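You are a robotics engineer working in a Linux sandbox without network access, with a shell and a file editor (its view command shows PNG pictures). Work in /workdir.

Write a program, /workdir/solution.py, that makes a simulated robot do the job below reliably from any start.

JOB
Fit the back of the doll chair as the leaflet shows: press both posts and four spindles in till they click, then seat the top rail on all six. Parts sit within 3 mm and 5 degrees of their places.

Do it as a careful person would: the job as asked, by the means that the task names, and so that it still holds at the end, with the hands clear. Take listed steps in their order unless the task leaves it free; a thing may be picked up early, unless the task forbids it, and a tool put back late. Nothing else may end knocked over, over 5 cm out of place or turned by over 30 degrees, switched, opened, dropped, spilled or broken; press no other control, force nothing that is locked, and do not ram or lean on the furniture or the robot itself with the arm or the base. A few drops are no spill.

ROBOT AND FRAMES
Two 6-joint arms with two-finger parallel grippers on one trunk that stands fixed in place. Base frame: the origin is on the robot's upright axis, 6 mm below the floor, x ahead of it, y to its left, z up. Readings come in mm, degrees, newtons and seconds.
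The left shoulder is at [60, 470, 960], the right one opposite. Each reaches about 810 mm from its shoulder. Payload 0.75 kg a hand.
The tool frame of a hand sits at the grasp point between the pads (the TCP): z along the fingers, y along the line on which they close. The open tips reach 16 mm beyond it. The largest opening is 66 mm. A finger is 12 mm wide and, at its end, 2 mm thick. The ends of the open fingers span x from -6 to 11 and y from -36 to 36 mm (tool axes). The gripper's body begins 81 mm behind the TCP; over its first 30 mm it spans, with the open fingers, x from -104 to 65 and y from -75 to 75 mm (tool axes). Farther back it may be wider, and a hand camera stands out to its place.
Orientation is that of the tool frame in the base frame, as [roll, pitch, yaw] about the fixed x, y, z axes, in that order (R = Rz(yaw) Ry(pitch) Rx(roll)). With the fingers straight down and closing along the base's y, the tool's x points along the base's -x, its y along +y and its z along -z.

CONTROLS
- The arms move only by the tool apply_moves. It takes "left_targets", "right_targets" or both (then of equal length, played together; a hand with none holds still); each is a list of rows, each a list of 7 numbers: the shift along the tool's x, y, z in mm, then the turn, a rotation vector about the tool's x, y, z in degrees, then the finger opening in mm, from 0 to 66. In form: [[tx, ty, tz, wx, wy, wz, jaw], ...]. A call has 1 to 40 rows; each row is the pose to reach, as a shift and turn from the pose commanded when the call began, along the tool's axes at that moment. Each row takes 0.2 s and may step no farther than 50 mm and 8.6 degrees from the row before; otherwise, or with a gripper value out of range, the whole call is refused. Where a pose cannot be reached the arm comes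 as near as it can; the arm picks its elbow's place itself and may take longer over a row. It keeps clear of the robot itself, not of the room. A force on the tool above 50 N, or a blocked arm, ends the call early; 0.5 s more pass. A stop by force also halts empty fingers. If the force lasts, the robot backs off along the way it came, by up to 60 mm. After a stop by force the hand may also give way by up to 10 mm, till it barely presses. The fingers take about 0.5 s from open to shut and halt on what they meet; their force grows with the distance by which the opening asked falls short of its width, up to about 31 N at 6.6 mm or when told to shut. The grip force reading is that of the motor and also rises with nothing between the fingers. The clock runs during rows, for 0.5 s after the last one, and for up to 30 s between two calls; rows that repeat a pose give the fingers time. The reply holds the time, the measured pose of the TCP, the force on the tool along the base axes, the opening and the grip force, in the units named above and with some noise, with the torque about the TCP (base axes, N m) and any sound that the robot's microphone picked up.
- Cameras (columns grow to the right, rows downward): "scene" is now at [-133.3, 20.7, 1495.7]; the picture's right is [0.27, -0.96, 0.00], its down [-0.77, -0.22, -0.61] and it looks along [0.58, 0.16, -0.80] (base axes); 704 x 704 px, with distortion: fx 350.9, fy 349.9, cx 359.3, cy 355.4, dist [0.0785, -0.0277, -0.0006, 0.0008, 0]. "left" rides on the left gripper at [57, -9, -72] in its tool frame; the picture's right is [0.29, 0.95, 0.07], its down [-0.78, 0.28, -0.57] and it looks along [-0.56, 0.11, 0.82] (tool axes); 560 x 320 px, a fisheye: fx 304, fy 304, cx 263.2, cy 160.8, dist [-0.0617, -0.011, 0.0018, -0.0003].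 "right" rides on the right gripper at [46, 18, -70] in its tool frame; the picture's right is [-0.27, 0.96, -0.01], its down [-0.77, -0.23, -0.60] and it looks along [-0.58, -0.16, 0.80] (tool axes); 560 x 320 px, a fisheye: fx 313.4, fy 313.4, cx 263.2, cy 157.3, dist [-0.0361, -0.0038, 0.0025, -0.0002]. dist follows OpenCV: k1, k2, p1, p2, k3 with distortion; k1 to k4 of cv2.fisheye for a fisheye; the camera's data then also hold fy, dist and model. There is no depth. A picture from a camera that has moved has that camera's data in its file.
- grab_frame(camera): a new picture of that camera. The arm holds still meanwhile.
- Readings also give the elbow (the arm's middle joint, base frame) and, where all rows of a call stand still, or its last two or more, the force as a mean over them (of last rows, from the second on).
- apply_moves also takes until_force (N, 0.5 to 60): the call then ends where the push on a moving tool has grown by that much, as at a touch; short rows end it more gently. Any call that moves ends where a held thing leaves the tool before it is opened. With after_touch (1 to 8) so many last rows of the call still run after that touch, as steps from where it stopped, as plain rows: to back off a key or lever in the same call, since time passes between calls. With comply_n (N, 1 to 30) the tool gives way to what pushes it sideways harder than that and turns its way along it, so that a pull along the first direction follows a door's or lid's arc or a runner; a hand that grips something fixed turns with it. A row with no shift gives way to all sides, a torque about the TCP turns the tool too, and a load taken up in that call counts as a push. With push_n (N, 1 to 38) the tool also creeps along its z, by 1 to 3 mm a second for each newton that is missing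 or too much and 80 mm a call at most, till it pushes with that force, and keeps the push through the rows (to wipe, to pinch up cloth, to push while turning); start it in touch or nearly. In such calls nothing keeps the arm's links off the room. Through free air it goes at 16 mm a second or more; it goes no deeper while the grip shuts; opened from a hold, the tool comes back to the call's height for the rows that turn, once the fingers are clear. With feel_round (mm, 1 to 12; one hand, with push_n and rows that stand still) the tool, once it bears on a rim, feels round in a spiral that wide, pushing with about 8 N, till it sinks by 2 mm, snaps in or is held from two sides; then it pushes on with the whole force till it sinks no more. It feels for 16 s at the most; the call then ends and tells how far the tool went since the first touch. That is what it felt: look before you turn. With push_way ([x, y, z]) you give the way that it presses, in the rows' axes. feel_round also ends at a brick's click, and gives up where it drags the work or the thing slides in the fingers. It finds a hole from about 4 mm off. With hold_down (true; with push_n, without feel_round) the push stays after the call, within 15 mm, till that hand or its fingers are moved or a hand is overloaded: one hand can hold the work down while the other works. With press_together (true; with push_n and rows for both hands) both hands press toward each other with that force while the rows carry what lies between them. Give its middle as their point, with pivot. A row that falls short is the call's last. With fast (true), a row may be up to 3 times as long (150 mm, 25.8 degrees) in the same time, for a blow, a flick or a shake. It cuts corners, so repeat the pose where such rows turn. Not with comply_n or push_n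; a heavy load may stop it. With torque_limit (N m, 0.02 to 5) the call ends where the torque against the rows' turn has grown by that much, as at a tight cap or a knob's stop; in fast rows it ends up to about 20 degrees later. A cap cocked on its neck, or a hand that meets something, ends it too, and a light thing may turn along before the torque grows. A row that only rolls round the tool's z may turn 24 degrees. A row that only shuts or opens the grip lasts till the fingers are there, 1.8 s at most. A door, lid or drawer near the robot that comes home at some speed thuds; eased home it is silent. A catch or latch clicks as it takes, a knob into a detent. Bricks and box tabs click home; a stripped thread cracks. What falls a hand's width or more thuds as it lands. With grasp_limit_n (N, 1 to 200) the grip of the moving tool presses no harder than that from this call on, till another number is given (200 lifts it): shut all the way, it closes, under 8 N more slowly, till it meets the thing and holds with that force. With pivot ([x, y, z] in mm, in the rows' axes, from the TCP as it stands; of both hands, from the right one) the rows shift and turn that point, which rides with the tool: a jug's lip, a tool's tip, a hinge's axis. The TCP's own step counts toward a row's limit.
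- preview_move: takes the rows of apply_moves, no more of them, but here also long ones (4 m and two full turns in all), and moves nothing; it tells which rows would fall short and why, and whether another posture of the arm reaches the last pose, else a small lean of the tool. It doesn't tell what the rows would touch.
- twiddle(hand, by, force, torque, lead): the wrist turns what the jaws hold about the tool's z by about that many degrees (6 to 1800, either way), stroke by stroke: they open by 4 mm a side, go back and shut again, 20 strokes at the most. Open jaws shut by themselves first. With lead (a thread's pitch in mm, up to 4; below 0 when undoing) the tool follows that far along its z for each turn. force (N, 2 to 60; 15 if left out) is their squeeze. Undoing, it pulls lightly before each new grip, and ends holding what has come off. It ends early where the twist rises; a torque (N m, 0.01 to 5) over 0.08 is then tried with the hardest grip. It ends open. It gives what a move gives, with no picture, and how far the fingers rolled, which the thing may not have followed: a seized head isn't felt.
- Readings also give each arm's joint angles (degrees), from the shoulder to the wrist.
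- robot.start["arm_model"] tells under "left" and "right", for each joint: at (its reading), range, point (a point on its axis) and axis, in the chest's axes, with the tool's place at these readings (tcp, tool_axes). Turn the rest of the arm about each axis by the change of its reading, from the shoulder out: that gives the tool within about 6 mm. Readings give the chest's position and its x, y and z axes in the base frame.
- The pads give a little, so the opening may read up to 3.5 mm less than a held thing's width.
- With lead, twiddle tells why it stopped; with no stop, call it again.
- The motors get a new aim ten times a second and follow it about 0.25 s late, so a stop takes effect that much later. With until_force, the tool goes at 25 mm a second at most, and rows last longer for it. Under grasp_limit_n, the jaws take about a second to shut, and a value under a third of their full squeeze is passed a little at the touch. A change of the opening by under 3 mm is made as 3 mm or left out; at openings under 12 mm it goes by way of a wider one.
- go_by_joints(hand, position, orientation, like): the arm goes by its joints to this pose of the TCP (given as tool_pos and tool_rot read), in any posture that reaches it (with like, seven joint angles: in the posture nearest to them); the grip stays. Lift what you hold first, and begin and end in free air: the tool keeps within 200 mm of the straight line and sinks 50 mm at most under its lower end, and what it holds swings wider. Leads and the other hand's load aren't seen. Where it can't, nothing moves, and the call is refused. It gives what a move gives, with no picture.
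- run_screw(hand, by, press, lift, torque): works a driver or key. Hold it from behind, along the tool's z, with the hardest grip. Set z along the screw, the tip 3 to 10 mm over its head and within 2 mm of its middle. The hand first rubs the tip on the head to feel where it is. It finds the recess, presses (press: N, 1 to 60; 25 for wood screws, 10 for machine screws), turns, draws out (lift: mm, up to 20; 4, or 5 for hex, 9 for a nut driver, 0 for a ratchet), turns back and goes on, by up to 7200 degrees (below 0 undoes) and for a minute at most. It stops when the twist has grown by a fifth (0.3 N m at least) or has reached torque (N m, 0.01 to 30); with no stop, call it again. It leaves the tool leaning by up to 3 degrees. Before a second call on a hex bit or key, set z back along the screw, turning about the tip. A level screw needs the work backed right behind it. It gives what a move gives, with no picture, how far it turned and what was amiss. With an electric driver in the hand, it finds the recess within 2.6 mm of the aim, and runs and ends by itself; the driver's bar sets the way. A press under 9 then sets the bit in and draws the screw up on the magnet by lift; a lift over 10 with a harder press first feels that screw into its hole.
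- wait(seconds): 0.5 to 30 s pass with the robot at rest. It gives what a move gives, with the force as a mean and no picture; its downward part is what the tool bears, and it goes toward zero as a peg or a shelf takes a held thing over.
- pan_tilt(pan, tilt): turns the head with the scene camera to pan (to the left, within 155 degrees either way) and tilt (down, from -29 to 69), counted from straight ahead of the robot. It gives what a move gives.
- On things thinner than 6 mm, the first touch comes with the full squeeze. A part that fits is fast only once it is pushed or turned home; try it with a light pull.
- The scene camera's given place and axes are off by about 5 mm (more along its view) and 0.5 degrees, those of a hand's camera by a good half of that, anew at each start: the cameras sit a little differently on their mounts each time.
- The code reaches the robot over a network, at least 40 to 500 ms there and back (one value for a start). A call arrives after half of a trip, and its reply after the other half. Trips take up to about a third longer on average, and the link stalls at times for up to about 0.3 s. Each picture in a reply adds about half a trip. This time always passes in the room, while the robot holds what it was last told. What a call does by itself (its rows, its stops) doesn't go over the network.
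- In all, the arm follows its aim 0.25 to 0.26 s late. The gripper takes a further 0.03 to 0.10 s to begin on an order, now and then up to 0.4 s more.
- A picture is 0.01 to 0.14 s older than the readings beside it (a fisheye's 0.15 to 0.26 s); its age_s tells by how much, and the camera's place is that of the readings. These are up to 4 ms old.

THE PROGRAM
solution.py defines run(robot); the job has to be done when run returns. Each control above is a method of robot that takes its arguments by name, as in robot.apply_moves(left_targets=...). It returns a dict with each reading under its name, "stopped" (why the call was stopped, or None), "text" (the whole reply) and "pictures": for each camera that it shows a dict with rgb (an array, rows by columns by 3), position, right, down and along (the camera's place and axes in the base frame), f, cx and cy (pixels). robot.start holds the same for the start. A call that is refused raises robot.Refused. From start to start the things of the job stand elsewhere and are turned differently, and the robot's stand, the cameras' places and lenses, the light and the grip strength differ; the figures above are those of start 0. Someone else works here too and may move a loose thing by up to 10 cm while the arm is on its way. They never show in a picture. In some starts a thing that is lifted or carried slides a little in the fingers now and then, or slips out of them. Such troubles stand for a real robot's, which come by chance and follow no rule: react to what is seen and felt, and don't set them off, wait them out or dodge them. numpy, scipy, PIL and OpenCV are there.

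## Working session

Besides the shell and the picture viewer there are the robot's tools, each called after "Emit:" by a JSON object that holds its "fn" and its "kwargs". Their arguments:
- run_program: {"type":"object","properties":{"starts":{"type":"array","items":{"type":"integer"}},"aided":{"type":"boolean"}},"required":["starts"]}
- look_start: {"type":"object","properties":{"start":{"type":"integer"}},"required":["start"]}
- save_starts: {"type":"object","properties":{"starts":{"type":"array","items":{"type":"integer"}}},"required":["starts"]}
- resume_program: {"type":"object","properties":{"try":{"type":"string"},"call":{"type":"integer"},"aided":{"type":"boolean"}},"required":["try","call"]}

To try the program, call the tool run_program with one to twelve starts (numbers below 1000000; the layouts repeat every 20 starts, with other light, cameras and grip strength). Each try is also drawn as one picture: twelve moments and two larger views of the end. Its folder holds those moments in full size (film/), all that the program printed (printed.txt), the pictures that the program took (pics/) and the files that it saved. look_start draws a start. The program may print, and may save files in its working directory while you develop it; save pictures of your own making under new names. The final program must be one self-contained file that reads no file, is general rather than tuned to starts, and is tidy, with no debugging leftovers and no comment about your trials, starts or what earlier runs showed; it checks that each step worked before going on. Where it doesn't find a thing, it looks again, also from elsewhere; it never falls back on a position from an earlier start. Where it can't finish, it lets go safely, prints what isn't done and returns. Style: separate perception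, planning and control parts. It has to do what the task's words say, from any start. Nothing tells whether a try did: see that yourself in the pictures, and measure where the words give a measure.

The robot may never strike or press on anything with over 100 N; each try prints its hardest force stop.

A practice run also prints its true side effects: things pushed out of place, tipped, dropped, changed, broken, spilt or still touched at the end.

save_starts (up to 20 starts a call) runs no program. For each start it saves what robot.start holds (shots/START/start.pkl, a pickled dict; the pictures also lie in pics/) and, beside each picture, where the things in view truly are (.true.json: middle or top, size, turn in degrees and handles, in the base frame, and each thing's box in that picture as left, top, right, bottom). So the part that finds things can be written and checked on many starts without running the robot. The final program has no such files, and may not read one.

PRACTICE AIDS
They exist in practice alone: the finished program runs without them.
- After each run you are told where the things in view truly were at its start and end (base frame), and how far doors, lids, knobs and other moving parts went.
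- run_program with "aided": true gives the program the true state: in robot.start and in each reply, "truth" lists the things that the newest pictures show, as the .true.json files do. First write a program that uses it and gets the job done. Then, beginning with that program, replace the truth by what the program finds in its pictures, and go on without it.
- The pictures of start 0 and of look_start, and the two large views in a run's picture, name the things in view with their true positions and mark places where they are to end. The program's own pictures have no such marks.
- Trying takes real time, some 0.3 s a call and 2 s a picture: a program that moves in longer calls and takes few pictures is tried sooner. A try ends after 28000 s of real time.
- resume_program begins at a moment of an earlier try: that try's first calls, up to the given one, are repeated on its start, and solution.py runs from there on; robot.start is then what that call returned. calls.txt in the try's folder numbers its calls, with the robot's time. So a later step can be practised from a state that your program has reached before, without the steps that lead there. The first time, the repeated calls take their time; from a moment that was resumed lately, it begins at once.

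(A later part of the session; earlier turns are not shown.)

```bash
cd /workdir && cat src/60_plan.py
```

```text
# ======================================================================================
# Planning, part 1: reach, clearance and routes
# ======================================================================================


class Bundle:
    """Several solids, each as points on it and as the planes round it."""

    def __init__(self, solids):
        clouds = [carry(pose, self.wire(shape)) for shape, pose in solids]
        planes = [shape.planes @ inverse(pose) for shape, pose in solids]
        self.points = np.vstack([np.vstack(clouds).T, np.ones(sum(map(len, clouds)))]).astype(np.float32)
        self.planes = np.vstack(planes)
        self.point_starts = np.cumsum([0, *map(len, clouds)])[:-1]
        self.plane_ends = np.cumsum([*map(len, planes)])[:-1]

    @staticmethod
    @lru_cache(maxsize=None)
    def wire(shape):
        return shape.wire(max(12.0, np.ptp(shape.wire(1e3), axis=0).max() / 10))

    def distances(self, other, pose):
        """From each of these solids to each point of the other bundle, which stands at pose."""
        heights = (self.planes @ pose).astype(np.float32) @ other.points
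        return np.array([part.max(axis=0) for part in np.split(heights, self.plane_ends)])

    def gaps(self, other, pose):
        """From each of these solids to the other bundle."""
        mine = np.minimum.reduceat(other.distances(self, inverse(pose)).min(axis=0), self.point_starts)
        return np.minimum(mine, self.distances(other, pose).min(axis=1))


@lru_cache(maxsize=None)
def finger_pair(gap):
    return Bundle([(finger, shift(y=sign * gap / 2)) for sign, finger in FINGERS.items()])


def strain(q):
    """How ill a posture suits fine work: near full stretch, a straight wrist or a joint's end."""
    return (3 * ramp(-q[2], -55, -22) ** 2 + 3 * ramp(-q[4], -28, -5) ** 2 + 2 * ramp(q[2], 140, 166) ** 2
            + ramp(np.abs(q[[3, 5]]).max(), 80, 168) ** 2 + 3 * ramp(q[1], 58, 68.5) ** 2)


class Room:
    """One arm as it is now known, and what it has to keep clear of."""

    FREE = 22.0
    SWEEP = np.array([12.0, 12.0, 8.0, 3.0, 5.0, 2.0])

    def __init__(self, world, side, leave_out=(), extra=()):
        self.side, self.kinematics = side, world.arms[side].kinematics
        self.base, self.play = world.pose(side + " base"), world.relative(side, side + " joints")
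        self.offsets = world.state[world.slots[side + " joints"]]
        self.body = Bundle([(block, np.eye(4)) for block in HAND_BLOCKS]
                           + [(HAND_CAMERA, world.relative(side + " camera", side))])
        self.forearm = Bundle([(FOREARM, np.eye(4))])
        self.gap, held = round(world.arms[side].gap), world.held_by(side)
        self.load = held and Bundle([(held.shape, world.relative(held.name, side))])
        leave_out = {*leave_out, side + " hand", side + " fingers", held and held.name}
        solids = [(body.name, body.shape, world.pose(frame) @ place) for body, frame, place in world.solids()]
        solids += [("table", block, world.pose("board")) for block in (BOARD, TABLE, LEAFLET_SPACE)]
        solids += [("robot", block, np.eye(4)) for block in ROBOT_BLOCKS]
        solids = [solid for solid in solids if solid[0] not in leave_out] + list(extra)
        self.names = [solid[0] for solid in solids]
        self.obstacles = Bundle([solid[1:] for solid in solids])

    def tool(self, q):
        """The true pose of the tool at these joint readings."""
        return self.base @ self.kinematics.tool(q + self.offsets) @ self.play

    def joints(self, tool):
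        """The joint readings at which the tool truly has this pose, or None."""
        q = self.kinematics.joints(inverse(self.base) @ tool @ inverse(self.play))
        return q - self.offsets if q is not None and self.kinematics.allows(q - self.offsets) else None

    def line(self, start, goal):
        """The postures along a straight move of the tool, as far as it can be reached."""
        step, postures = to_twist(inverse(start) @ goal), []
        count = int(max(np.linalg.norm(step[:3]) / 5, np.linalg.norm(step[3:]) / 3)) + 1
        for share in np.arange(1, count + 1) / count:
            q = self.joints(start @ from_twist(step * share))
            if q is None:
                break
            postures.append(q)
        return postures

    def gaps(self, q, gap):
        """From each obstacle to the fingers, and to the rest of the arm less a margin."""
        tool, elbow = self.tool(q), self.base @ self.kinematics.frames(q + self.offsets)[1]
        return np.array([self.obstacles.gaps(finger_pair(gap), tool),
                         np.minimum(self.obstacles.gaps(self.body, tool) - 6,
                                    self.obstacles.gaps(self.forearm, elbow) - 12)])

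    def clearance(self, q):
        least = self.gaps(q, self.gap).min()
        return min(least, self.obstacles.gaps(self.load, self.tool(q)).min()) if self.load else least

    def visit(self, tools, gap):
        """What it costs to work through these tool poses: the strain and a risk for each obstacle, or None."""
        postures = []
        for tool in tools:
            postures.append(self.joints(tool))
            if postures[-1] is None:
                return None
        if np.ptp(postures, axis=0).max() > 70:
            return None
        gaps = np.min([self.gaps(q, gap) for q in postures], axis=0)
        risk = np.where(gaps < -0.5, np.inf, 6 * np.exp(-np.abs(gaps) / 3) + np.exp(-np.abs(gaps) / 12))
        return np.mean([strain(q) for q in postures]) + strain(postures[0]), risk.sum(axis=0)

    def is_free(self, start, goal, tight):
        """Whether the joints can go straight; near the tight (posture, clearance) ends less room will do."""
        length, gone = np.abs(goal - start) @ self.SWEEP + 1e-6, 0.0
        while gone < length:
            q = start + (goal - start) * gone / length
            place = self.tool(q)[:3, 3]
            need = min(self.FREE, *(room - 2 + 0.15 * np.linalg.norm(place - end) for end, room in tight))
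            spare = self.clearance(q) - need
            if spare < 0:
                return False
            gone += max(12.0, 1.5 * spare)
        return True

    def route(self, start, goal):
        """A short free way through the joints' space, as the postures after start, or None."""
        tight = [(self.tool(q)[:3, 3], self.clearance(q)) for q in (start, goal)]
        nodes = [start, goal]
        for q in (start, goal):
            nodes += [self.joints(shift(z=up) @ self.tool(q) @ shift(z=-back))
                      for up, back in ((40, 0), (110, 0), (0, 60), (60, 60), (140, 70))]
        nodes += [start + (goal - start) * share + np.array([0, -rise, fold, 0, 0, 0])
                  for share in (0, 0.3, 0.7, 1) for rise, fold in ((12, 0), (28, 0), (25, 22), (45, 22))]
        nodes = np.array(nodes[:2] + [q for q in nodes[2:] if q is not None and self.kinematics.allows(q)])
        lengths = np.linalg.norm((nodes[:, None] - nodes) * self.SWEEP, axis=2) + 60
        checked = set()
        while True:
            _, before = dijkstra(lengths, indices=0, return_predecessors=True)
            if before[1] < 0:
                return None
            way = [1]
            while way[0] != 0:
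                way.insert(0, before[way[0]])
            for a, b in zip(way, way[1:]):
                if (a, b) not in checked and not self.is_free(nodes[a], nodes[b], tight):
                    lengths[a, b] = lengths[b, a] = np.inf
                    break
                checked.add((a, b))
            else:
                return list(nodes[way[1:]])


# ======================================================================================
# Planning, part 2: grasps, their order, and where the other hand watches from
# ======================================================================================

SIDES = ("left", "right")
OTHER = {"left": "right", "right": "left"}
PINCH = np.array([2.5, 0.0, 6.5])
OPEN_GAP = {POST: 38, SPINDLE: 36, RAIL: 46}
LIFT = 38.0

# grasp: the pose of the point PINCH between the fingers in the part's frame.
Step = namedtuple("Step", "cost part hole side grasp")


def tool_for(part_pose, grasp):
    return rigid(part_pose @ grasp) @ shift(*-PINCH)


def taking(tool):
    """The tool's poses for picking a part up: at it, before it, and lifted."""
    return [tool, shift(z=15) @ tool @ shift(z=-55), shift(z=LIFT) @ tool]


def fitting(tool, shape):
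    """The tool's poses for fitting a part: home, before it with the part, and drawn back without."""
    back = -unit(tool[:3, 2] * [1, 1, 0])
    before = shift(*(15 * back + 40 * UP)) if shape is RAIL else shift(*(60 * back + (TENON + 22) * UP))
    return [tool, before @ tool, tool @ shift(z=-55)]


def seat_of(hole):
    """The place of a stick, or of the rail if hole is None, in the chair's frame."""
    return shift(BACK_X, 0, STICK) if hole is None else shift(*HOLES[hole])


def holes_for(shape):
    return (0, 5) if shape is POST else (1, 2, 3, 4)


def fitting_headings(side):
    return np.array([-10, 0, 7, 14, 21, 30, 42, 55]) * (-1 if side == "left" else 1)


class Choices:
    """Ways to make one visit; what they cost depends on which obstacles are there by then."""

    def __init__(self, room, visits):
        visits = {key: visit for key, visit in visits.items() if visit}
        self.names, self.keys = room.names, list(visits)
        self.strains = np.array([visit[0] for visit in visits.values()])
        self.risks = np.array([visit[1] for visit in visits.values()])

    def best(self, absent=()):
        if not self.keys:
            return np.inf, None
        costs = self.strains + self.risks[:, [name not in absent for name in self.names]].sum(axis=1)
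        return costs.min(), self.keys[costs.argmin()]


class StickPlanner:
    """Chooses the next stick, hole, hand and grasp so that the fingers still fit in for the last one."""

    GRIPS = list(itertools.product((56, 72, 83), (22, 30, 38, 46, 56)))

    def __init__(self, world, parts):
        self.world, self.parts, self.shape = world, parts, parts[0].shape
        filled = [part.hole for part in world.parts]
        self.holes = [hole for hole in holes_for(self.shape) if hole not in filled]
        later = [(hole, self.shape, world.pose("chair") @ seat_of(hole)) for hole in self.holes]
        self.rooms = {side: Room(world, side, {OTHER[side] + " hand", OTHER[side] + " fingers"}, later)
                      for side in SIDES}
        for method in ("takings", "fittings", "taking_cost", "fitting_cost", "best_step"):
            setattr(self, method, lru_cache(maxsize=None)(getattr(self, method)))

    @staticmethod
    def grasp(grip, heading):
        return shift(z=grip[0]) @ attitude(heading, grip[1])

    def takings(self, side, grip, part):
        room, pose = self.rooms[side], self.world.pose(part.name)
        toward = bearing(-carry(inverse(pose), room.kinematics.shoulder))
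        return Choices(room, {heading: room.visit(taking(tool_for(pose, self.grasp(grip, heading))),
                                                  OPEN_GAP[self.shape])
                              for heading in toward + np.array([-50, -30, -15, 0, 15, 30, 50])})

    def fittings(self, side, grip, hole):
        room, pose = self.rooms[side], self.world.pose("chair") @ seat_of(hole)
        return Choices(room, {heading: room.visit(fitting(tool_for(pose, self.grasp(grip, heading)), self.shape),
                                                  round(2 * self.shape.shaft_radius + 4))
                              for heading in fitting_headings(side)})

    def taking_cost(self, side, grip, part, parts):
        return self.takings(side, grip, part).best({other.name for other in self.parts if other not in parts})

    def fitting_cost(self, side, grip, hole, holes):
        return self.fittings(side, grip, hole).best(holes | {part.name for part in self.parts})[0]

    def best_step(self, parts, holes):
        """The first step of the cheapest way to put these parts into these holes."""
        best = Step(np.inf if parts else 0.0, None, None, None, None)
        for part, hole in itertools.product((part for part in self.parts if part in parts), holes):
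            rest = min(self.best_step(parts - {part}, holes - {hole}).cost, 100.0 * len(parts))
            for side, grip in itertools.product(SIDES, self.GRIPS):
                cost, heading = self.taking_cost(side, grip, part, parts - {part})
                cost += rest + (grip[0] - 56) / 25 + ((grip[1] - 48) / 22) ** 2
                if cost < best.cost:
                    cost += self.fitting_cost(side, grip, hole, holes)
                if cost < best.cost:
                    best = Step(cost, part, hole, side, self.grasp(grip, heading))
        return best

    def next_step(self):
        step = self.best_step(frozenset(self.parts), frozenset(self.holes))
        return step if step.part else None


def plan_rail(world, rail):
    """The best hand and grasp for taking the rail and for seating it, or None."""
    steps = []
    for side in SIDES:
        room = Room(world, side, {OTHER[side] + " hand", OTHER[side] + " fingers", rail.name})
        for dip, along in itertools.product(range(24, 91, 6), (0, 12, 24, 36, 48)):
            grasps = {way: turn_z(way) @ shift(-along, 0, 27 - along / 10) @ attitude(0, dip) for way in (90, -90)}
            take, way = Choices(room, {way: room.visit(taking(tool_for(world.pose(rail.name), grasp)), OPEN_GAP[RAIL])
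                                       for way, grasp in grasps.items()}).best()
            home = world.pose("chair") @ seat_of(None)
            seat, _ = Choices(room, {way: room.visit(fitting(tool_for(home, grasp), RAIL), 30)
                                     for way, grasp in grasps.items()}).best()
            if take + seat < np.inf:
                steps.append(Step(take + seat + along / 8 + ((dip - 55) / 30) ** 2, rail, None, side, grasps[way]))
    return min(steps, key=lambda step: step.cost, default=None)


def plan_seating(world, step):
    """The held part's final pose in the chair's frame that suits the grasp as it has turned out, or None."""
    room, part = Room(world, step.side, {OTHER[step.side] + " hand", OTHER[step.side] + " fingers"}), step.part
    hold = world.relative(step.side, part.name)
    turns = (0, 180) if part.shape is RAIL else fitting_headings(step.side) + 90 - bearing(hold[:3, 1])
    home = world.pose("chair") @ seat_of(step.hole)
    cost, turn = Choices(room, {turn: room.visit(fitting(rigid(home @ turn_z(turn) @ hold), part.shape), room.gap)
                                for turn in turns}).best()
    return seat_of(step.hole) @ turn_z(turn) if cost < np.inf else None


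def lookouts(world, room, target, distances, least):
    """Free postures from which a hand's camera sees the target between the open fingers."""
    lens = world.relative(room.side + " camera", room.side)[:3, 3]
    sight, toward = unit(np.array([5.0, 0.0, 17.0]) - lens), bearing(target - room.kinematics.shoulder)
    for heading, dip in itertools.product(toward + np.arange(-72, 73, 18), (32, 44, 58, 74)):
        for distance in distances:
            q = room.joints(shift(*target) @ attitude(heading, dip) @ shift(*-(lens + distance * sight)))
            if q is not None and strain(q) < 3 and room.gaps(q, 66).min() > least:
                yield q
                break


def plan_watch(world, side, part, points, keep_free):
    """Postures from which the free hand would best measure points of a part against the chair, best first.

    keep_free: tool poses that the working hand is yet to take.
    """
    later = [("later", block, tool) for tool in keep_free for block in HAND_BLOCKS]
    room, slopes = Room(world, side, extra=later), world.slopes(part.name, "chair", points)
    target = carry(world.pose(part.name), np.mean(points, axis=0)) + (-15 if part.shape is RAIL else 25) * UP
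    sought = {other.name for other in world.parts if other.fitted} | {"seat", part.name}

    def cost(q):
        there = copy.copy(world)
        there.move_arm(side, q)
        left = there.fitter(side).foresee(sought, there.state, there.covariance)
        return world.doubt(slopes, left) * (1 + 0.05 * strain(q))

    return sorted(lookouts(world, room, target, (160, 185, 215, 250, 300, 360), 18), key=cost)
```

```bash
cd /workdir && cat src/70_arm.py src/80_job.py
```

```text
# ======================================================================================
# Control, part 1: one arm
# ======================================================================================


class Trouble(Exception):
    """A step didn't go as planned."""


class Arm:
    """Drives an arm by its joints and makes up for the lag of its soft, sticky joints."""

    GIVE = np.array([0.1, 0.31, 0.13, 0.0, 0.0, 0.0])  # degrees for each N m

    def __init__(self, robot, side, report):
        self.robot, self.side, self.report = robot, side, report
        self.kinematics = Kinematics(side)
        self.read(robot.start)
        self.command, self.jaw = None, self.gap
        self.lag = np.array([(0, 0.2), (0, 1.1), (0.3, 0.6), (0, 0.3), (0.25, 0.35), (0, 0.3)])
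        self.lag_covariance = np.array([np.eye(2) * s ** 2 for s in (0.1, 0.5, 0.3, 0.1, 0.2, 0.1)])

    def read(self, reply):
        side = self.side
        self.tool = shift(*reply[side + "_tool_pos"])
        self.tool[:3, :3] = Rotation.from_euler("xyz", reply[side + "_tool_rot"], degrees=True).as_matrix()
        coarse, fine = np.delete(reply[side + "_joint angles"], 2), self.kinematics.joints(self.tool)
        self.q = coarse if fine is None or np.abs(fine - coarse).max() > 3 else fine
        self.gap = reply[side + "_finger_gap"]
        self.force = np.array(reply.get(side + "_mean force", reply[side + "_contact_force"]))

    def jump(self, q):
        """Goes to a posture by the robot's own means, which also makes the commanded pose known."""
        tool = self.kinematics.tool(q)
        reply = self.robot.go_by_joints(
            hand=self.side, position=tool[:3, 3].tolist(), like=np.insert(q, 2, 0).tolist(),
            orientation=Rotation.from_matrix(tool[:3, :3]).as_euler("xyz", degrees=True).tolist())
        self.finish(reply, q)

    def finish(self, reply, command):
        self.read(reply)
        self.command = self.q if reply["stopped"] else command
        self.report(reply)
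        if reply["stopped"]:
            raise Trouble(reply["stopped"])

    def play(self, commands):
        """Commands a row for each posture."""
        for first in range(0, len(commands), 40):
            chunk = commands[first:first + 40]
            back = inverse(self.kinematics.tool(self.command))
            rows = [to_twist(back @ self.kinematics.tool(q)).tolist() + [float(self.jaw)] for q in chunk]
            self.finish(self.robot.apply_moves(**{self.side + "_targets": rows}), chunk[-1])

    def steps(self, start, goal):
        """Postures up to goal that are each within one row of the one before."""
        step = to_twist(inverse(self.kinematics.tool(start)) @ self.kinematics.tool(goal))
        if np.linalg.norm(step[:3]) < 48 and np.linalg.norm(step[3:]) < 7.5 and np.abs(goal - start).max() < 14:
            return [goal]
        return self.steps(start, (start + goal) / 2) + self.steps((start + goal) / 2, goal)

    @staticmethod
    def sag(q):
        return np.array([0, 1.0 + 0.018 * q[1], 0, 0, 0, 0])

    def follow(self, path, touching=False):
        """Passes through the postures, each commanded ahead by the lag that is to be expected there."""
        start, last, lag, commands = self.q, self.q, self.q - self.command, [self.command]
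        for q in path:
            middle, friction = self.lag[:, 0] + self.sag(q), self.lag[:, 1]
            way = np.clip(np.clip((middle - lag) / friction, -1, 1) + (q - last) / 0.06, -1, 1)
            lag, last = middle - way * friction, q
            commands += self.steps(commands[-1], q - lag)
        self.play(commands[1:] + commands[-1:])
        if not touching:
            self.learn_lag(way, np.abs(self.q - start).max())

    def learn_lag(self, way, travel):
        """A small Kalman filter for each joint's droop and friction."""
        self.lag_covariance[:, 0, 0] += np.array([0.02, 0.06, 0.05, 0.03, 0.05, 0.03]) ** 2 * (0.5 + travel / 3)
        for joint in np.flatnonzero(np.abs(way) == 1):
            slope, covariance = np.array([1, -way[joint]]), self.lag_covariance[joint]
            noise = (0.12, 0.12, 0.15, 0.5, 0.2, 0.5)[joint]
            gain = covariance @ slope / (slope @ covariance @ slope + noise ** 2)
            miss = (self.q - self.command - self.sag(self.q))[joint] - slope @ self.lag[joint]
            self.lag[joint] += gain * np.clip(miss, -1, 1)
            covariance -= np.outer(gain, slope @ covariance)
        self.lag_covariance[:, 1, 1] += 0.02 ** 2
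        self.lag[:, 1] = np.clip(self.lag[:, 1], 0.05, 3.0)

    def glide(self, postures, pace, touching=False):
        """Moves through the postures at pace degrees a row, easing in and out."""
        postures = np.array([self.q, *postures])
        weights = (1, 1, 0.8, 0.35, 0.6, 0.35)
        along = np.r_[0, np.cumsum(np.abs(np.diff(postures, axis=0) * weights).max(axis=1) + 1e-6)]
        ease = np.cumsum(np.minimum(0.2 * 2.0 ** np.arange(500), pace))
        ease = ease[ease < along[-1] / 2]
        stations = np.r_[ease, along[-1] / 2, along[-1] - ease[::-1], along[-1]]
        self.follow(np.array([np.interp(stations, along, column) for column in postures.T]).T, touching)

    def lean(self, change, push):
        """Presses down with about push newtons while the joints turn by change; with neither, it relaxes."""
        lag = self.lag[:, 0] + self.sag(self.q) - np.clip(change / 0.1, -1, 1) * self.lag[:, 1]
        torques = -push * np.degrees(self.kinematics.jacobian(self.q, self.tool[:3, 3])[2]) / 1000
        commands = self.steps(self.command, self.q + change - lag + self.GIVE * torques)
        self.play(commands + commands[-1:] * 2)

    def relax(self):
        self.lean(np.zeros(6), 0.0)

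    def grip(self, jaw):
        self.jaw = jaw
        self.play([self.command] * 2)


# ======================================================================================
# Control, part 2: looking and moving
# ======================================================================================


class Worker:
    """The robot's two arms and three cameras, tied to what is known of the world."""

    HOMES = {"left": shift(330, 340, 1110) @ attitude(-35, 65), "right": shift(330, -340, 1110) @ attitude(35, 65)}

    def __init__(self, robot):
        self.robot, self.sounds = robot, []
        self.arms = {side: Arm(robot, side, self.report) for side in SIDES}
        self.world = World(self.arms, robot.start["pictures"])

    def report(self, reply):
        self.sounds += [line for line in reply["text"].splitlines() if line.startswith("heard")]
        for side, arm in self.arms.items():
            arm.read(reply)
            self.world.move_arm(side, arm.q)

    def photograph(self, camera):
        self.world.take_picture(camera, self.robot.grab_frame(camera=camera)["pictures"][camera])

    def look(self, camera, part=None):
        """Takes a picture and fits the kit, then the part. Gives the last fit."""
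        self.photograph(camera)
        fit = self.world.match_kit(camera, part)
        return self.world.match_part(camera, part) if part else fit

    def travel(self, side, q):
        """Goes to a posture through free air."""
        arm = self.arms[side]
        route = None if q is None else Room(self.world, side).route(arm.q, q)
        if route is None:
            raise Trouble(f"no free way for the {side} arm")
        arm.glide(route, 3.8)
        self.allow_for_sliding(side, 1.0)

    def travel_to(self, side, tool):
        self.travel(side, Room(self.world, side).joints(tool))

    def go_home(self, side):
        arm = self.arms[side]
        home = arm.kinematics.joints(self.HOMES[side])
        if np.abs(arm.q - home).max() > 5:
            self.travel(side, home)

    def slide(self, side, tool, pace=1.2, touching=False):
        """Moves the tool in a straight line."""
        postures = Room(self.world, side).line(self.world.pose(side), tool)
        if not postures:
            raise Trouble(f"the {side} arm is at the end of its reach")
        self.arms[side].glide(postures, pace, touching)
        self.allow_for_sliding(side, 2.0 if touching else 0.3)

    def allow_for_sliding(self, side, amount):
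        held = self.world.held_by(side)
        if held:
            self.world.loosen(held.name, amount * np.array([0.4, 0.1, 0.4, 0.3, 1.0, 0.3]))

    def settle(self, side, tool, points, tolerance, tries=8):
        """Corrects the arm till the points, given in the tool's frame, are level within tolerance."""
        q = Room(self.world, side).joints(tool)
        for attempt in range(tries):
            miss = carry(tool, points) - carry(self.world.pose(side), points)
            if q is None or (np.linalg.norm(miss[:, :2], axis=1).max() < tolerance * (1 + attempt / tries)
                             and np.abs(miss[:, 2]).max() < 1.6):
                break
            self.arms[side].follow([q])

    def watch(self, side, part, points, keep_free=()):
        """Brings the free hand to where it sees the points best, and looks."""
        arm = self.arms[side]
        if arm.gap < 60:
            arm.grip(66)
        room = Room(self.world, side)
        for q in plan_watch(self.world, side, part, points, keep_free)[:4]:
            route = room.route(arm.q, q)
            if route:
                arm.glide(route, 3.8)
                return self.look(side, part)
        return None


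# ======================================================================================
# Control, part 3: the job
# ======================================================================================


class Job(Worker):
    def __init__(self, robot):
        super().__init__(robot)
        for side in SIDES:
            self.world.match(side, {side + " fingers"})
        self.sticks, self.rail = set_out_kit(self.world)

    def survey(self):
        """Finds the kit from the head, then measures it, and each arm against it, with the hands' cameras."""
        world = self.world
        for side, arm in self.arms.items():
            arm.jump(arm.kinematics.joints(self.HOMES[side]))
        self.photograph("scene")
        if not Search(world, "scene").find_kit(known_height=False):
            raise Trouble("the chair is not to be seen")
        Search(world, "scene").find_rail(self.rail)
        for side in reversed(SIDES):
            postures = lookouts(world, Room(world, side), carry(world.pose("chair"), (0, 0, 0)), (260, 300, 350), 70)
            self.travel(side, min(postures, key=lambda q: strain(q) + abs(q[3]) / 90, default=None))
            self.photograph(side)
            world.match(side, {side + " fingers"})
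            world.match_kit(side)
            self.go_home(side)

    def take(self, step):
        world, side, part, arm = self.world, step.side, step.part, self.arms[step.side]

        def poses():
            return taking(tool_for(world.pose(part.name), step.grasp))

        self.go_home(OTHER[side])
        arm.grip(OPEN_GAP[part.shape])
        self.travel_to(side, poses()[1])
        if not self.look(side, part):
            raise Trouble(f"{part.name} is not where it was")
        self.slide(side, poses()[0] @ shift(z=-8), 1.8)
        if not self.look(side, part):
            raise Trouble(f"{part.name} is not between the fingers")
        self.slide(side, poses()[0])
        self.settle(side, poses()[0], [PINCH], 1.0, 4)
        arm.grip(0)
        if arm.gap < 5:
            raise Trouble(f"the fingers missed {part.name}")
        world.place(part, side, world.relative(part.name, side), (0.8, 1.0, 0.8, 1.0, 1.0, 1.0),
                    (5, 0.5, 5, 3, 10, 3), about=shift(*PINCH))
        self.slide(side, shift(z=LIFT) @ world.pose(side), 0.8, touching=True)
        world.loosen("board", (0.3, 0.3, 0, 0, 0, 0.08, 0))
        if not self.look(side, part):
            raise Trouble(f"{part.name} is not seen in the hand")

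    def bring(self, step):
        """Carries the held part to just over its place and measures it there. Gives that place."""
        world, side, part = self.world, step.side, step.part
        seat = plan_seating(world, step)
        if seat is None:
            raise Trouble(f"{part.name} sits too askew in the hand")
        self.travel_to(side, fitting(self.holding(step, seat, 0), part.shape)[1])
        self.look(side, part)
        self.slide(side, self.holding(step, seat, TENON + 8))
        self.look(side, part)
        for _ in range(3):
            self.watch(OTHER[side], part, self.mates(part), fitting(self.holding(step, seat, 0), part.shape)[::2])
            if world.doubt(world.slopes(part.name, "chair", self.mates(part))) < 0.45:
                break
        return seat

    @staticmethod
    def mates(part):
        """The points of a part that have to meet their counterparts."""
        return (HOLES[[0, 5]] * [0, 1, 0]) if part.shape is RAIL else np.array([[0, 0, -TENON]])

    def holding(self, step, seat, height, offset=(0, 0)):
        """The tool's pose that holds the part this high over its seat."""
        world = self.world
        return rigid(world.pose("chair") @ shift(*offset, height) @ seat @ world.relative(step.side, step.part.name))

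    def misses(self, part, seat):
        """How far the part's mating points are from their places, in the chair's frame."""
        return carry(self.world.relative(part.name, "chair"), self.mates(part)) - carry(seat, self.mates(part))

    def enter(self, step, seat):
        """Lowers the part into its place; if it lands on a rim, lifts it and aims again."""
        world, side, part, watcher = self.world, step.side, step.part, OTHER[step.side]
        for offset in ((0, 0), (0, 0), (0.9, 0), (-0.9, 0), (0, 0.9), (0, -0.9)):
            self.slide(side, self.holding(step, seat, TENON + 2.5, offset), 0.5)
            for _ in range(3):
                points = carry(world.relative(part.name, side), self.mates(part))
                self.settle(side, self.holding(step, seat, TENON + 2.5, offset), points, 0.5)
                self.look(watcher, part)
                if np.linalg.norm(self.misses(part, seat)[:, :2] - offset, axis=1).max() < 0.9:
                    break
            self.slide(side, self.holding(step, seat, 2.0, offset), 0.3, touching=True)
            self.look(watcher, part)
            if self.misses(part, seat)[:, 2].max() < 7:
                return
            self.slide(side, shift(z=TENON + 4 - self.misses(part, seat)[:, 2].min()) @ world.pose(side), 0.5, True)
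            self.look(side, part)
            self.watch(watcher, part, self.mates(part), fitting(self.holding(step, seat, 0), part.shape)[::2])
        raise Trouble(f"{part.name} doesn't go in")

    def press(self, side, tool, most):
        """Presses down harder and harder, keeping the tool over its place. Tells whether a click was heard."""
        arm, room, heard = self.arms[side], Room(self.world, side), len(self.sounds)
        for push in range(4, most + 1, 3):
            q = room.joints(shift(z=self.world.pose(side)[2, 3] - 1.5 - tool[2, 3]) @ tool)
            if q is None:
                break
            arm.lean(q - arm.q, push)
            if len(self.sounds) > heard or self.world.pose(side)[2, 3] < tool[2, 3] - 4:
                break
        arm.relax()
        self.allow_for_sliding(side, 2.0)
        self.world.loosen("board", (0.3, 0.3, 0, 0, 0, 0.08, 0))
        self.world.loosen("chair", (0.3, 0.3, 0, 0, 0, 0.15))
        return any("snap" in sound or "click" in sound for sound in self.sounds[heard:])

    def let_go(self, step, seat):
        world, arm, part = self.world, self.arms[step.side], step.part
        arm.grip(arm.gap + (12 if part.shape is RAIL else 4.5))
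        world.place(part, "chair", seat, (0.2, 0.2, 0.5, 0.3, 0.3, 0.2), (1, 1, 4, 3, 3, 1))
        part.hole = step.hole
        self.slide(step.side, world.pose(step.side) @ shift(z=-55), 1.5)

    def fit_part(self, step):
        self.take(step)
        seat = self.bring(step)
        self.enter(step, seat)
        clicked = self.press(step.side, self.holding(step, seat, 0), 25)
        self.let_go(step, seat)
        self.look(OTHER[step.side], step.part)
        step.part.fitted = clicked
        if not clicked:
            raise Trouble(f"{step.part.name} didn't click")

    def work(self):
        self.survey()
        for shape in (POST, SPINDLE):
            while parts := [part for part in self.sticks if part.shape is shape and not part.fitted]:
                self.fit_part(StickPlanner(self.world, parts).next_step())
        self.fit_part(plan_rail(self.world, self.rail))
        for side in SIDES:
            self.go_home(side)


def run(robot):
    Job(robot).work()
```

```bash
cd /workdir && cat dev/lib.py dev/b1.py dev/x0.py dev/tile.py; ls runs runs/* | head -60; ls shots/0 shots/0/pics
```

```text
import glob,json,pickle,sys,time,os
sys.path.insert(0,'/workdir/dev')
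for _f in sorted(glob.glob('/workdir/src/*.py')): exec(compile(open(_f).read(),_f,'exec'))
from tile import tile
np.set_printoptions(precision=2,suppress=True,linewidth=200)
def loadpic(path):
    p=json.load(open(path+'.json'));p['rgb']=cv2.imread(path+'.png')[...,::-1].copy();return p
def big(pic,f=2): return cv2.resize(np.clip(pic.rgb,0,255).astype(np.uint8)[...,::-1],None,fx=f,fy=f,interpolation=cv2.INTER_CUBIC)
def dots(im,uv,col,f=2,r=1,th=-1):
    for u in np.asarray(uv).reshape(-1,2):
        if np.abs(u).max()<5000: cv2.circle(im,(int(round(((u[0]+.5)*f-.5)*8)),int(round(((u[1]+.5)*f-.5)*8))),int(r*8),col,th,cv2.LINE_AA,3)
def truejig(s):
    t=json.load(open(f'/workdir/shots/{s%20}/pics/000_scene.true.json'))['things']
    g=lambda n:[x for x in t if x['name']==n]
    c=g('doll chair')[0];P=np.array([x['centre'][:2] for x in g('back post')+g('spindle')]+[c['centre'][:2]])
    A=np.r_[STANDS[:,0]+1j*STANDS[:,1],-1.6];a,b=np.polyfit(A,P[:,0]+1j*P[:,1],1)
    return np.array([b.real,b.imag,c['foot_top_z'][1],np.degrees(np.angle(a)),abs(a)])
def toolpose(d,h):
    T=shift(*d[h+'_tool_pos']);T[:3,:3]=Rotation.from_euler('xyz',d[h+'_tool_rot'],degrees=True).as_matrix();return T
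def warp(pic,M,O,A,B,w,h):
    u,v=np.meshgrid(np.arange(w),np.arange(h));uv=pic.project(carry(M,np.array(O)+u[...,None]*np.array(A)+v[...,None]*np.array(B))).astype(np.float32)
    return np.clip(cv2.remap(pic.rgb,uv[...,0],uv[...,1],cv2.INTER_CUBIC),0,255).astype(np.uint8)[...,::-1].copy()
def stickview(pic,M,shape,r=8,grid=True):
    eye=inverse(M)[:3,3];a=unit(np.cross(eye,UP))
    im=warp(pic,M,-16*a+[0,0,110],a/r,-UP/r,32*r,130*r)
    e=shape.edges(eye);n=np.cross(a,UP);w=e.points-eye;X=eye-w*((eye@n)/(w@n))[:,None]
    dots(im,np.c_[(X@a+16)*r,(110-X[:,2])*r],(0,0,255),1,1)
    if grid:
        for z in range(-10,110,10):cv2.putText(im,f'-{z}',(0,(110-z)*r+4),0,.4,(255,0,0),1)
    return im
# offline: kit search on start pictures + planning on true layouts
from lib import *
from a5 import jigpose
class FR:
    def __init__(s,k): s.start=pickle.load(open(f'/workdir/shots/{k}/start.pkl','rb'))
def truerail(k): return [x for x in json.load(open(f'/workdir/shots/{k}/pics/000_scene.true.json'))['things'] if x['name']=='top rail'][0]
def trueworld(k):
    j=Job(FR(k));w=j.world;t=truejig(k);w.link('board',None,jigpose(t),(.3,.3,.3,0,0,.1,.001));r=truerail(k);p=carry(inverse(jigpose(t)),r['centre'])
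    w.place(j.rail,'board',shift(p[0],p[1],BOARD_Z)@turn_z(r['yaw']-90-t[3]),np.zeros(6),None)
    for h,a in j.arms.items():a.q=a.kinematics.joints(j.HOMES[h]);w.move_arm(h,a.q)
    return j
if __name__=='__main__':
  for k in eval(sys.argv[2]):
    if sys.argv[1]=='find':
        j=Job(FR(k));w=j.world;t=time.time();ok=Search(w,'scene').find_kit(False);t1=time.time();ok2=ok and Search(w,'scene').find_rail(j.rail);B=w.pose('board');r=truerail(k)
        print(k,ok,np.r_[B[:3,3],bearing(B[:3,0]),np.linalg.norm(B[:3,0])]-truejig(k),ok2 and (carry(w.relative('top rail','board'),[0,0,19])-carry(inverse(jigpose(truejig(k))),r['centre']),round(wrapped(bearing(w.pose('top rail')[:3,1])-r['yaw'],180),1)),round(t1-t,1),round(time.time()-t1,1),flush=True)
    else:
        j=trueworld(k);w=j.world;out=[];t=time.time()
        for shape in (POST,POST,SPINDLE,SPINDLE,SPINDLE,SPINDLE,RAIL):
            st=plan_rail(w,j.rail) if shape is RAIL else StickPlanner(w,[p for p in j.sticks if p.shape is shape and not p.fitted]).next_step()
            if st is None:out.append('NONE');break
            T=tool_for(w.pose(st.part.name),st.grasp);w.place(st.part,st.side,inverse(T)@w.pose(st.part.name),np.zeros(6),None);j.arms[st.side].gap=20 if shape is RAIL else 12
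            seat=plan_seating(w,st);hd=bearing((seat@st.grasp)[:3,1])-90
            w.place(st.part,'chair',seat,np.zeros(6),None);st.part.hole=st.hole;st.part.fitted=True
            out.append(f"{st.side[0].upper()}{st.part.name[-1]}>{st.hole} z{st.grasp[2,3]:.0f} d{angle_between(st.grasp[:3,2],UP)-90:.0f} h{hd:.0f} c{st.cost:.0f}")
        print(k,' | '.join(out),round(time.time()-t),flush=True)
import pickle, time
np.set_printoptions(precision=2,suppress=True,linewidth=220)
LOG=[]
def rigid(p):
    p=p.copy();p[:3,:3]/=np.linalg.norm(p[:3,0]);return p
def overlay(w,cam,pic,name):
    ft=w.fitter(cam,pic);M=ft.poses_at(w.state)
    m=Marks(pic,ft.bodies,{b.name for b in ft.bodies}-{'stand','left hand','right hand'},M,M[None]*0);m.search(3,ft.spots);o,f=m.match(np.zeros((1,len(m.pixels))),1.);ok=f[0]>.3
    F=2;im=cv2.resize(np.clip(pic.rgb,0,255).astype(np.uint8)[...,::-1],None,fx=F,fy=F,interpolation=cv2.INTER_CUBIC)
    for u,k in zip(m.pixels,ok):cv2.circle(im,(int(((u[0]+.5)*F-.5)*8),int(((u[1]+.5)*F-.5)*8)),8,(0,255,0) if k else (0,0,255),-1,cv2.LINE_AA,3)
    cv2.imwrite(name,im if cam=='scene' else im[::-1,::-1])
class X:
    def __init__(s,robot):
        s.robot=robot;s.n=0;s.arms={h:Arm(robot,h,s.report) for h in('left','right')}
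        s.L,s.R=s.arms.values();w=s.w=World(s.arms,robot.start['pictures']);s.act=s.L
        t=robot.start['truth'];t=t['things'] if isinstance(t,dict) else t
        g=lambda n:[x for x in t if x['name']==n]
        c=g('doll chair')[0];P=np.array([x['centre'][:2] for x in g('back post')+g('spindle')]+[c['centre'][:2]])
        a,b=np.polyfit(np.r_[STANDS[:,0]+1j*STANDS[:,1],-1.6],P[:,0]+1j*P[:,1],1)
        w.link('board',None,shift(b.real,b.imag,c['foot_top_z'][1])@turn_z(np.degrees(np.angle(a)))@sized(abs(a)),(1,1,1,0,0,.2,.003))
        w.link('chair','board',np.eye(4),(.3,.3,0,0,0,.1))
        for k,p in enumerate(STANDS):
            w.parts.append(Part(f's{k}',POST if k<2 else SPINDLE,k));w.link(f's{k}','board',shift(*p),(.2,.2,.1,.3,.3,0))
        r=g('top rail')[0];w.parts.append(Part('rail',RAIL));p=carry(inverse(w.pose('board')),r['centre'])
        w.link('rail','board',shift(p[0],p[1],BOARD_Z)@turn_z(r['yaw']-90-np.degrees(np.angle(a))),(1,1,.2,0,0,1))
    def report(s,d):
        s.n+=1;s.d=d
        for a in s.arms.values():
            q=a.q;a.read(d)
        LOG.append(('move',{h:a.command for h,a in s.arms.items()},d));a=s.act
        extra=[l for l in d['text'].split('\n') if not l.startswith(('t:','left_','right_','chest','head','left joints','right joints'))]
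        if a.command is not None:print(f'  #{s.n}',a.side[0],d['t'],'F',a.force,'gap',a.gap,d[a.side+'_grip_force'],'lag',a.q-a.command,d['stopped'] or '',extra or '')
    def look(s,cam,*groups):
        d=s.robot.grab_frame(camera=cam);s.n+=1;pic=Picture(d['pictures'][cam]);w=s.w
        LOG.append(('pic',cam,d,s.n,s.d,pickle.dumps((w.state,w.covariance,w.slots,w.links,[p.hole for p in w.parts]))))
        ft=w.fitter(cam,pic);out=[];t=time.time()
        held=[p.name for p in w.parts if w.parent(p.name) in s.arms]
        for g in groups or [{cam+' fingers'},{'seat'}|{p.name for p in w.parts if p.name not in held}]+[{h} for h in held]:
            f=w.match(ft,g);out.append(None if f is None else (int(sum(f.found.values())),int(sum(f.expected.values())),round(float(f.surprise),1)))
        print(f'#{s.n} look',cam,out,round(time.time()-t,2));overlay(w,cam,pic,f'o{s.n:03d}_{cam}.jpg');s.truth=d.get('truth');return pic
    def tell(s,name):
        t=s.truth or [];t=t['things'] if isinstance(t,dict) else t
        c=carry(s.w.pose(name),[0,0,19 if name=='rail' else STICK/2])
        t=min(t,key=lambda x:np.linalg.norm(c-x.get('centre',[0,0,0])),default=None)
        print('   est',name,c,'tilt',round(angle_between(s.w.pose(name)[:3,2],UP),1),'true',t and (t['name'],t['centre'],t.get('tilt'),t.get('foot_top_z')))
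    def line(s,a,T,pace=1.,**kw):
        s.act=a;T0=s.w.pose(a.side);tw=to_twist(inverse(T0)@T);n=int(max(np.linalg.norm(tw[:3])/5,np.linalg.norm(tw[3:])/3))+1;qs=[a.q]
        for k in range(1,n+1):
            qs.append(s.w.joints_for(a.side,T0@from_twist(tw*k/n),qs[-1]));assert qs[-1] is not None,'reach'
        d=a.glide(qs[1:],pace,**kw);print('   line err',s.w.pose(a.side)[:3,3]-T[:3,3],to_twist(s.w.pose(a.side)@inverse(T))[3:],'q',a.q);return d
    def go(s,a,T):
        s.act=a;q=s.w.joints_for(a.side,T,a.q);assert q is not None,'reach';a.glide([q],4);print('   go err',s.w.pose(a.side)[:3,3]-T[:3,3],'q',a.q)
    def park(s):
        for a,T in((s.L,shift(300,330,1130)@attitude(-30,70)),(s.R,shift(330,-400,1100)@attitude(20,70))):
            s.act=a;a.jump(a.kinematics.joints(T,a.q))
    def at(s,frame,p,heading,dip,depth=0):
        F=s.w.pose(frame);B=s.w.pose('board');return shift(*carry(F,p))@attitude(np.degrees(np.arctan2(B[1,0],B[0,0]))+heading,dip)@shift(-2.5,0,-depth)
    def pick(s,a,name,z,heading,dip,depth):
        w=s.w;G=lambda:s.at(name,[0,0,z],heading,dip,depth);a.jaw=40
        s.go(a,shift(z=130)@G()@shift(z=-50));s.look(a.side)
        s.line(a,shift(z=20)@G()@shift(z=-60),2);s.look(a.side)
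        s.line(a,G()@shift(z=-15));s.look(a.side)
        s.line(a,G())
        for k in range(3):
            if np.linalg.norm(w.pose(a.side)[:3,3]-G()[:3,3])>1.2:s.line(a,G())
        s.look(a.side);a.grip(0);w.relink(name,a.side,(1,1,1,1.5,1.5,1.5),np.eye(4));s.look(a.side);s.tell(name);s.inhand(a,name)
        s.line(a,shift(z=25)@w.pose(a.side),.6,learn=False);w.loosen(name,(1,1,1,1.5,3,1.5));s.look(a.side);s.tell(name);s.inhand(a,name)
    def inhand(s,a,name):
        M=s.w.relative(name,a.side);ax=unit(M[:3,2]);p=M[:3,3];print('   in hand: z at tcp',round(-p@ax,2),'offset',p-ax*(p@ax),'dip',round(np.degrees(np.arctan2(-ax[2],-ax[0])),2),'side',round(np.degrees(ax[1]),2))
    def rel(s,name,hole):
        M=s.w.relative(name,'chair');print('   TIP',carry(M,[0,0,-TENON])-HOLES[hole],'lean',np.degrees(M[:2,2]),'doubt',round(s.w.doubt(name,'chair',[0,0,-TENON]),2));return carry(M,[0,0,-TENON])-HOLES[hole]
    def over(s,a,name,hole,h,heading):
        w=s.w;M=w.relative(name,a.side);z=inverse(M)[:3,2]
        return rigid(w.pose('chair')@shift(*HOLES[hole])@shift(z=TENON+h)@turn_z(heading-np.degrees(np.arctan2(z[1],z[0])))@inverse(M))
    def change(s,a,T,point,zs=1.):
        P=s.w.pose(a.side);p=carry(P,point);miss=np.r_[carry(T,point)-p,to_twist(T@inverse(P))[3:]]
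        W=1/np.array([.4,.4,zs,.6,.6,1.5]);J=a.kinematics.jacobian(a.q,p)*W[:,None];best=None
        for m in itertools.product((0,1),repeat=6):
            A=J*m;dq=np.linalg.solve(A.T@A+np.eye(6)*.3,A.T@(miss*W));c=((A@dq-miss*W)**2).sum()+((A*[.05,.04,.04,.1,.07,.1])**2).sum()+.3*dq@dq
            if any(m) and(best is None or c<best[0]):best=c,dq*m
        return miss,best[1]
    def servo(s,a,T,point,tol=.6,n=8,mode=0):
        s.act=a
        for k in range(n+1):
            miss,dq=s.change(a,T,point);print('   SV',mode,k,miss,dq)
            if k==n or np.hypot(*miss[:2])<tol and abs(miss[2])<1.5:break
            if mode:a.nudge(dq)
            else:a.follow([s.w.joints_for(a.side,T,a.q)])
    def press(s,a,T,most=30):
        for f in range(3,most+1,3):
            G=T.copy();G[2,3]=s.w.pose(a.side)[2,3]-1.5
            d=a.nudge(s.w.joints_for(a.side,G,a.q)-a.q,f);print('   PR',f,s.w.pose(a.side)[:3,3]-T[:3,3],to_twist(s.w.pose(a.side)@inverse(T))[3:])
            if 'heard' in d['text']:return True
def run(robot):
    try: main(X(robot))
    finally: pickle.dump(LOG,open('log.pkl','wb'))
import sys,cv2,numpy as np,os
def tile(ims,cols,labels=None):
    h=max(i.shape[0] for i in ims);w=max(i.shape[1] for i in ims)
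    out=np.zeros((h*((len(ims)+cols-1)//cols),w*cols,3),np.uint8)
    for k,i in enumerate(ims):
        y,x=k//cols*h,k%cols*w;out[y:y+i.shape[0],x:x+i.shape[1]]=i
        if labels:cv2.putText(out,str(labels[k]),(x+4,y+16),0,0.55,(0,0,255),2)
    return out
if __name__=='__main__':
    cols=int(sys.argv[1]);f=float(sys.argv[2])
    ims=[cv2.resize(cv2.imread(p),None,fx=f,fy=f,interpolation=cv2.INTER_CUBIC) for p in sys.argv[3:]]
    cv2.imwrite('/workdir/v/a.png',tile(ims,cols,[os.path.basename(p)[:-4] for p in sys.argv[3:]]))
runs:
002_start0
003_start0
004_start0
005_start0
006_start0

runs/002_start0:
calls.txt
film
film.png
log.pkl
pics
printed.txt
solution.py

runs/003_start0:
calls.txt
film
film.png
log.pkl
pics
printed.txt
solution.py

runs/004_start0:
calls.txt
film
film.png
log.pkl
o003_scene.jpg
o005_right.jpg
o007_right.jpg
o009_left.jpg
o011_left.jpg
o013_left.jpg
o015_left.jpg
o018_left.jpg
o020_left.jpg
o022_left.jpg
o025_left.jpg
o026_right.jpg
o028_left.jpg
o029_right.jpg
o031_left.jpg
o032_right.jpg
o034_left.jpg
o035_right.jpg
o037_left.jpg
o038_right.jpg
o040_left.jpg
o041_right.jpg
o043_left.jpg
o044_right.jpg
o046_left.jpg
o047_right.jpg
o049_left.jpg
o050_right.jpg
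o052_left.jpg
o053_right.jpg
shots/0:
pics
start.pkl

shots/0/pics:
000_left.json
000_left.png
000_left.true.json
000_right.json
000_right.png
000_right.true.json
000_scene.json
000_scene.png
000_scene.true.json
```

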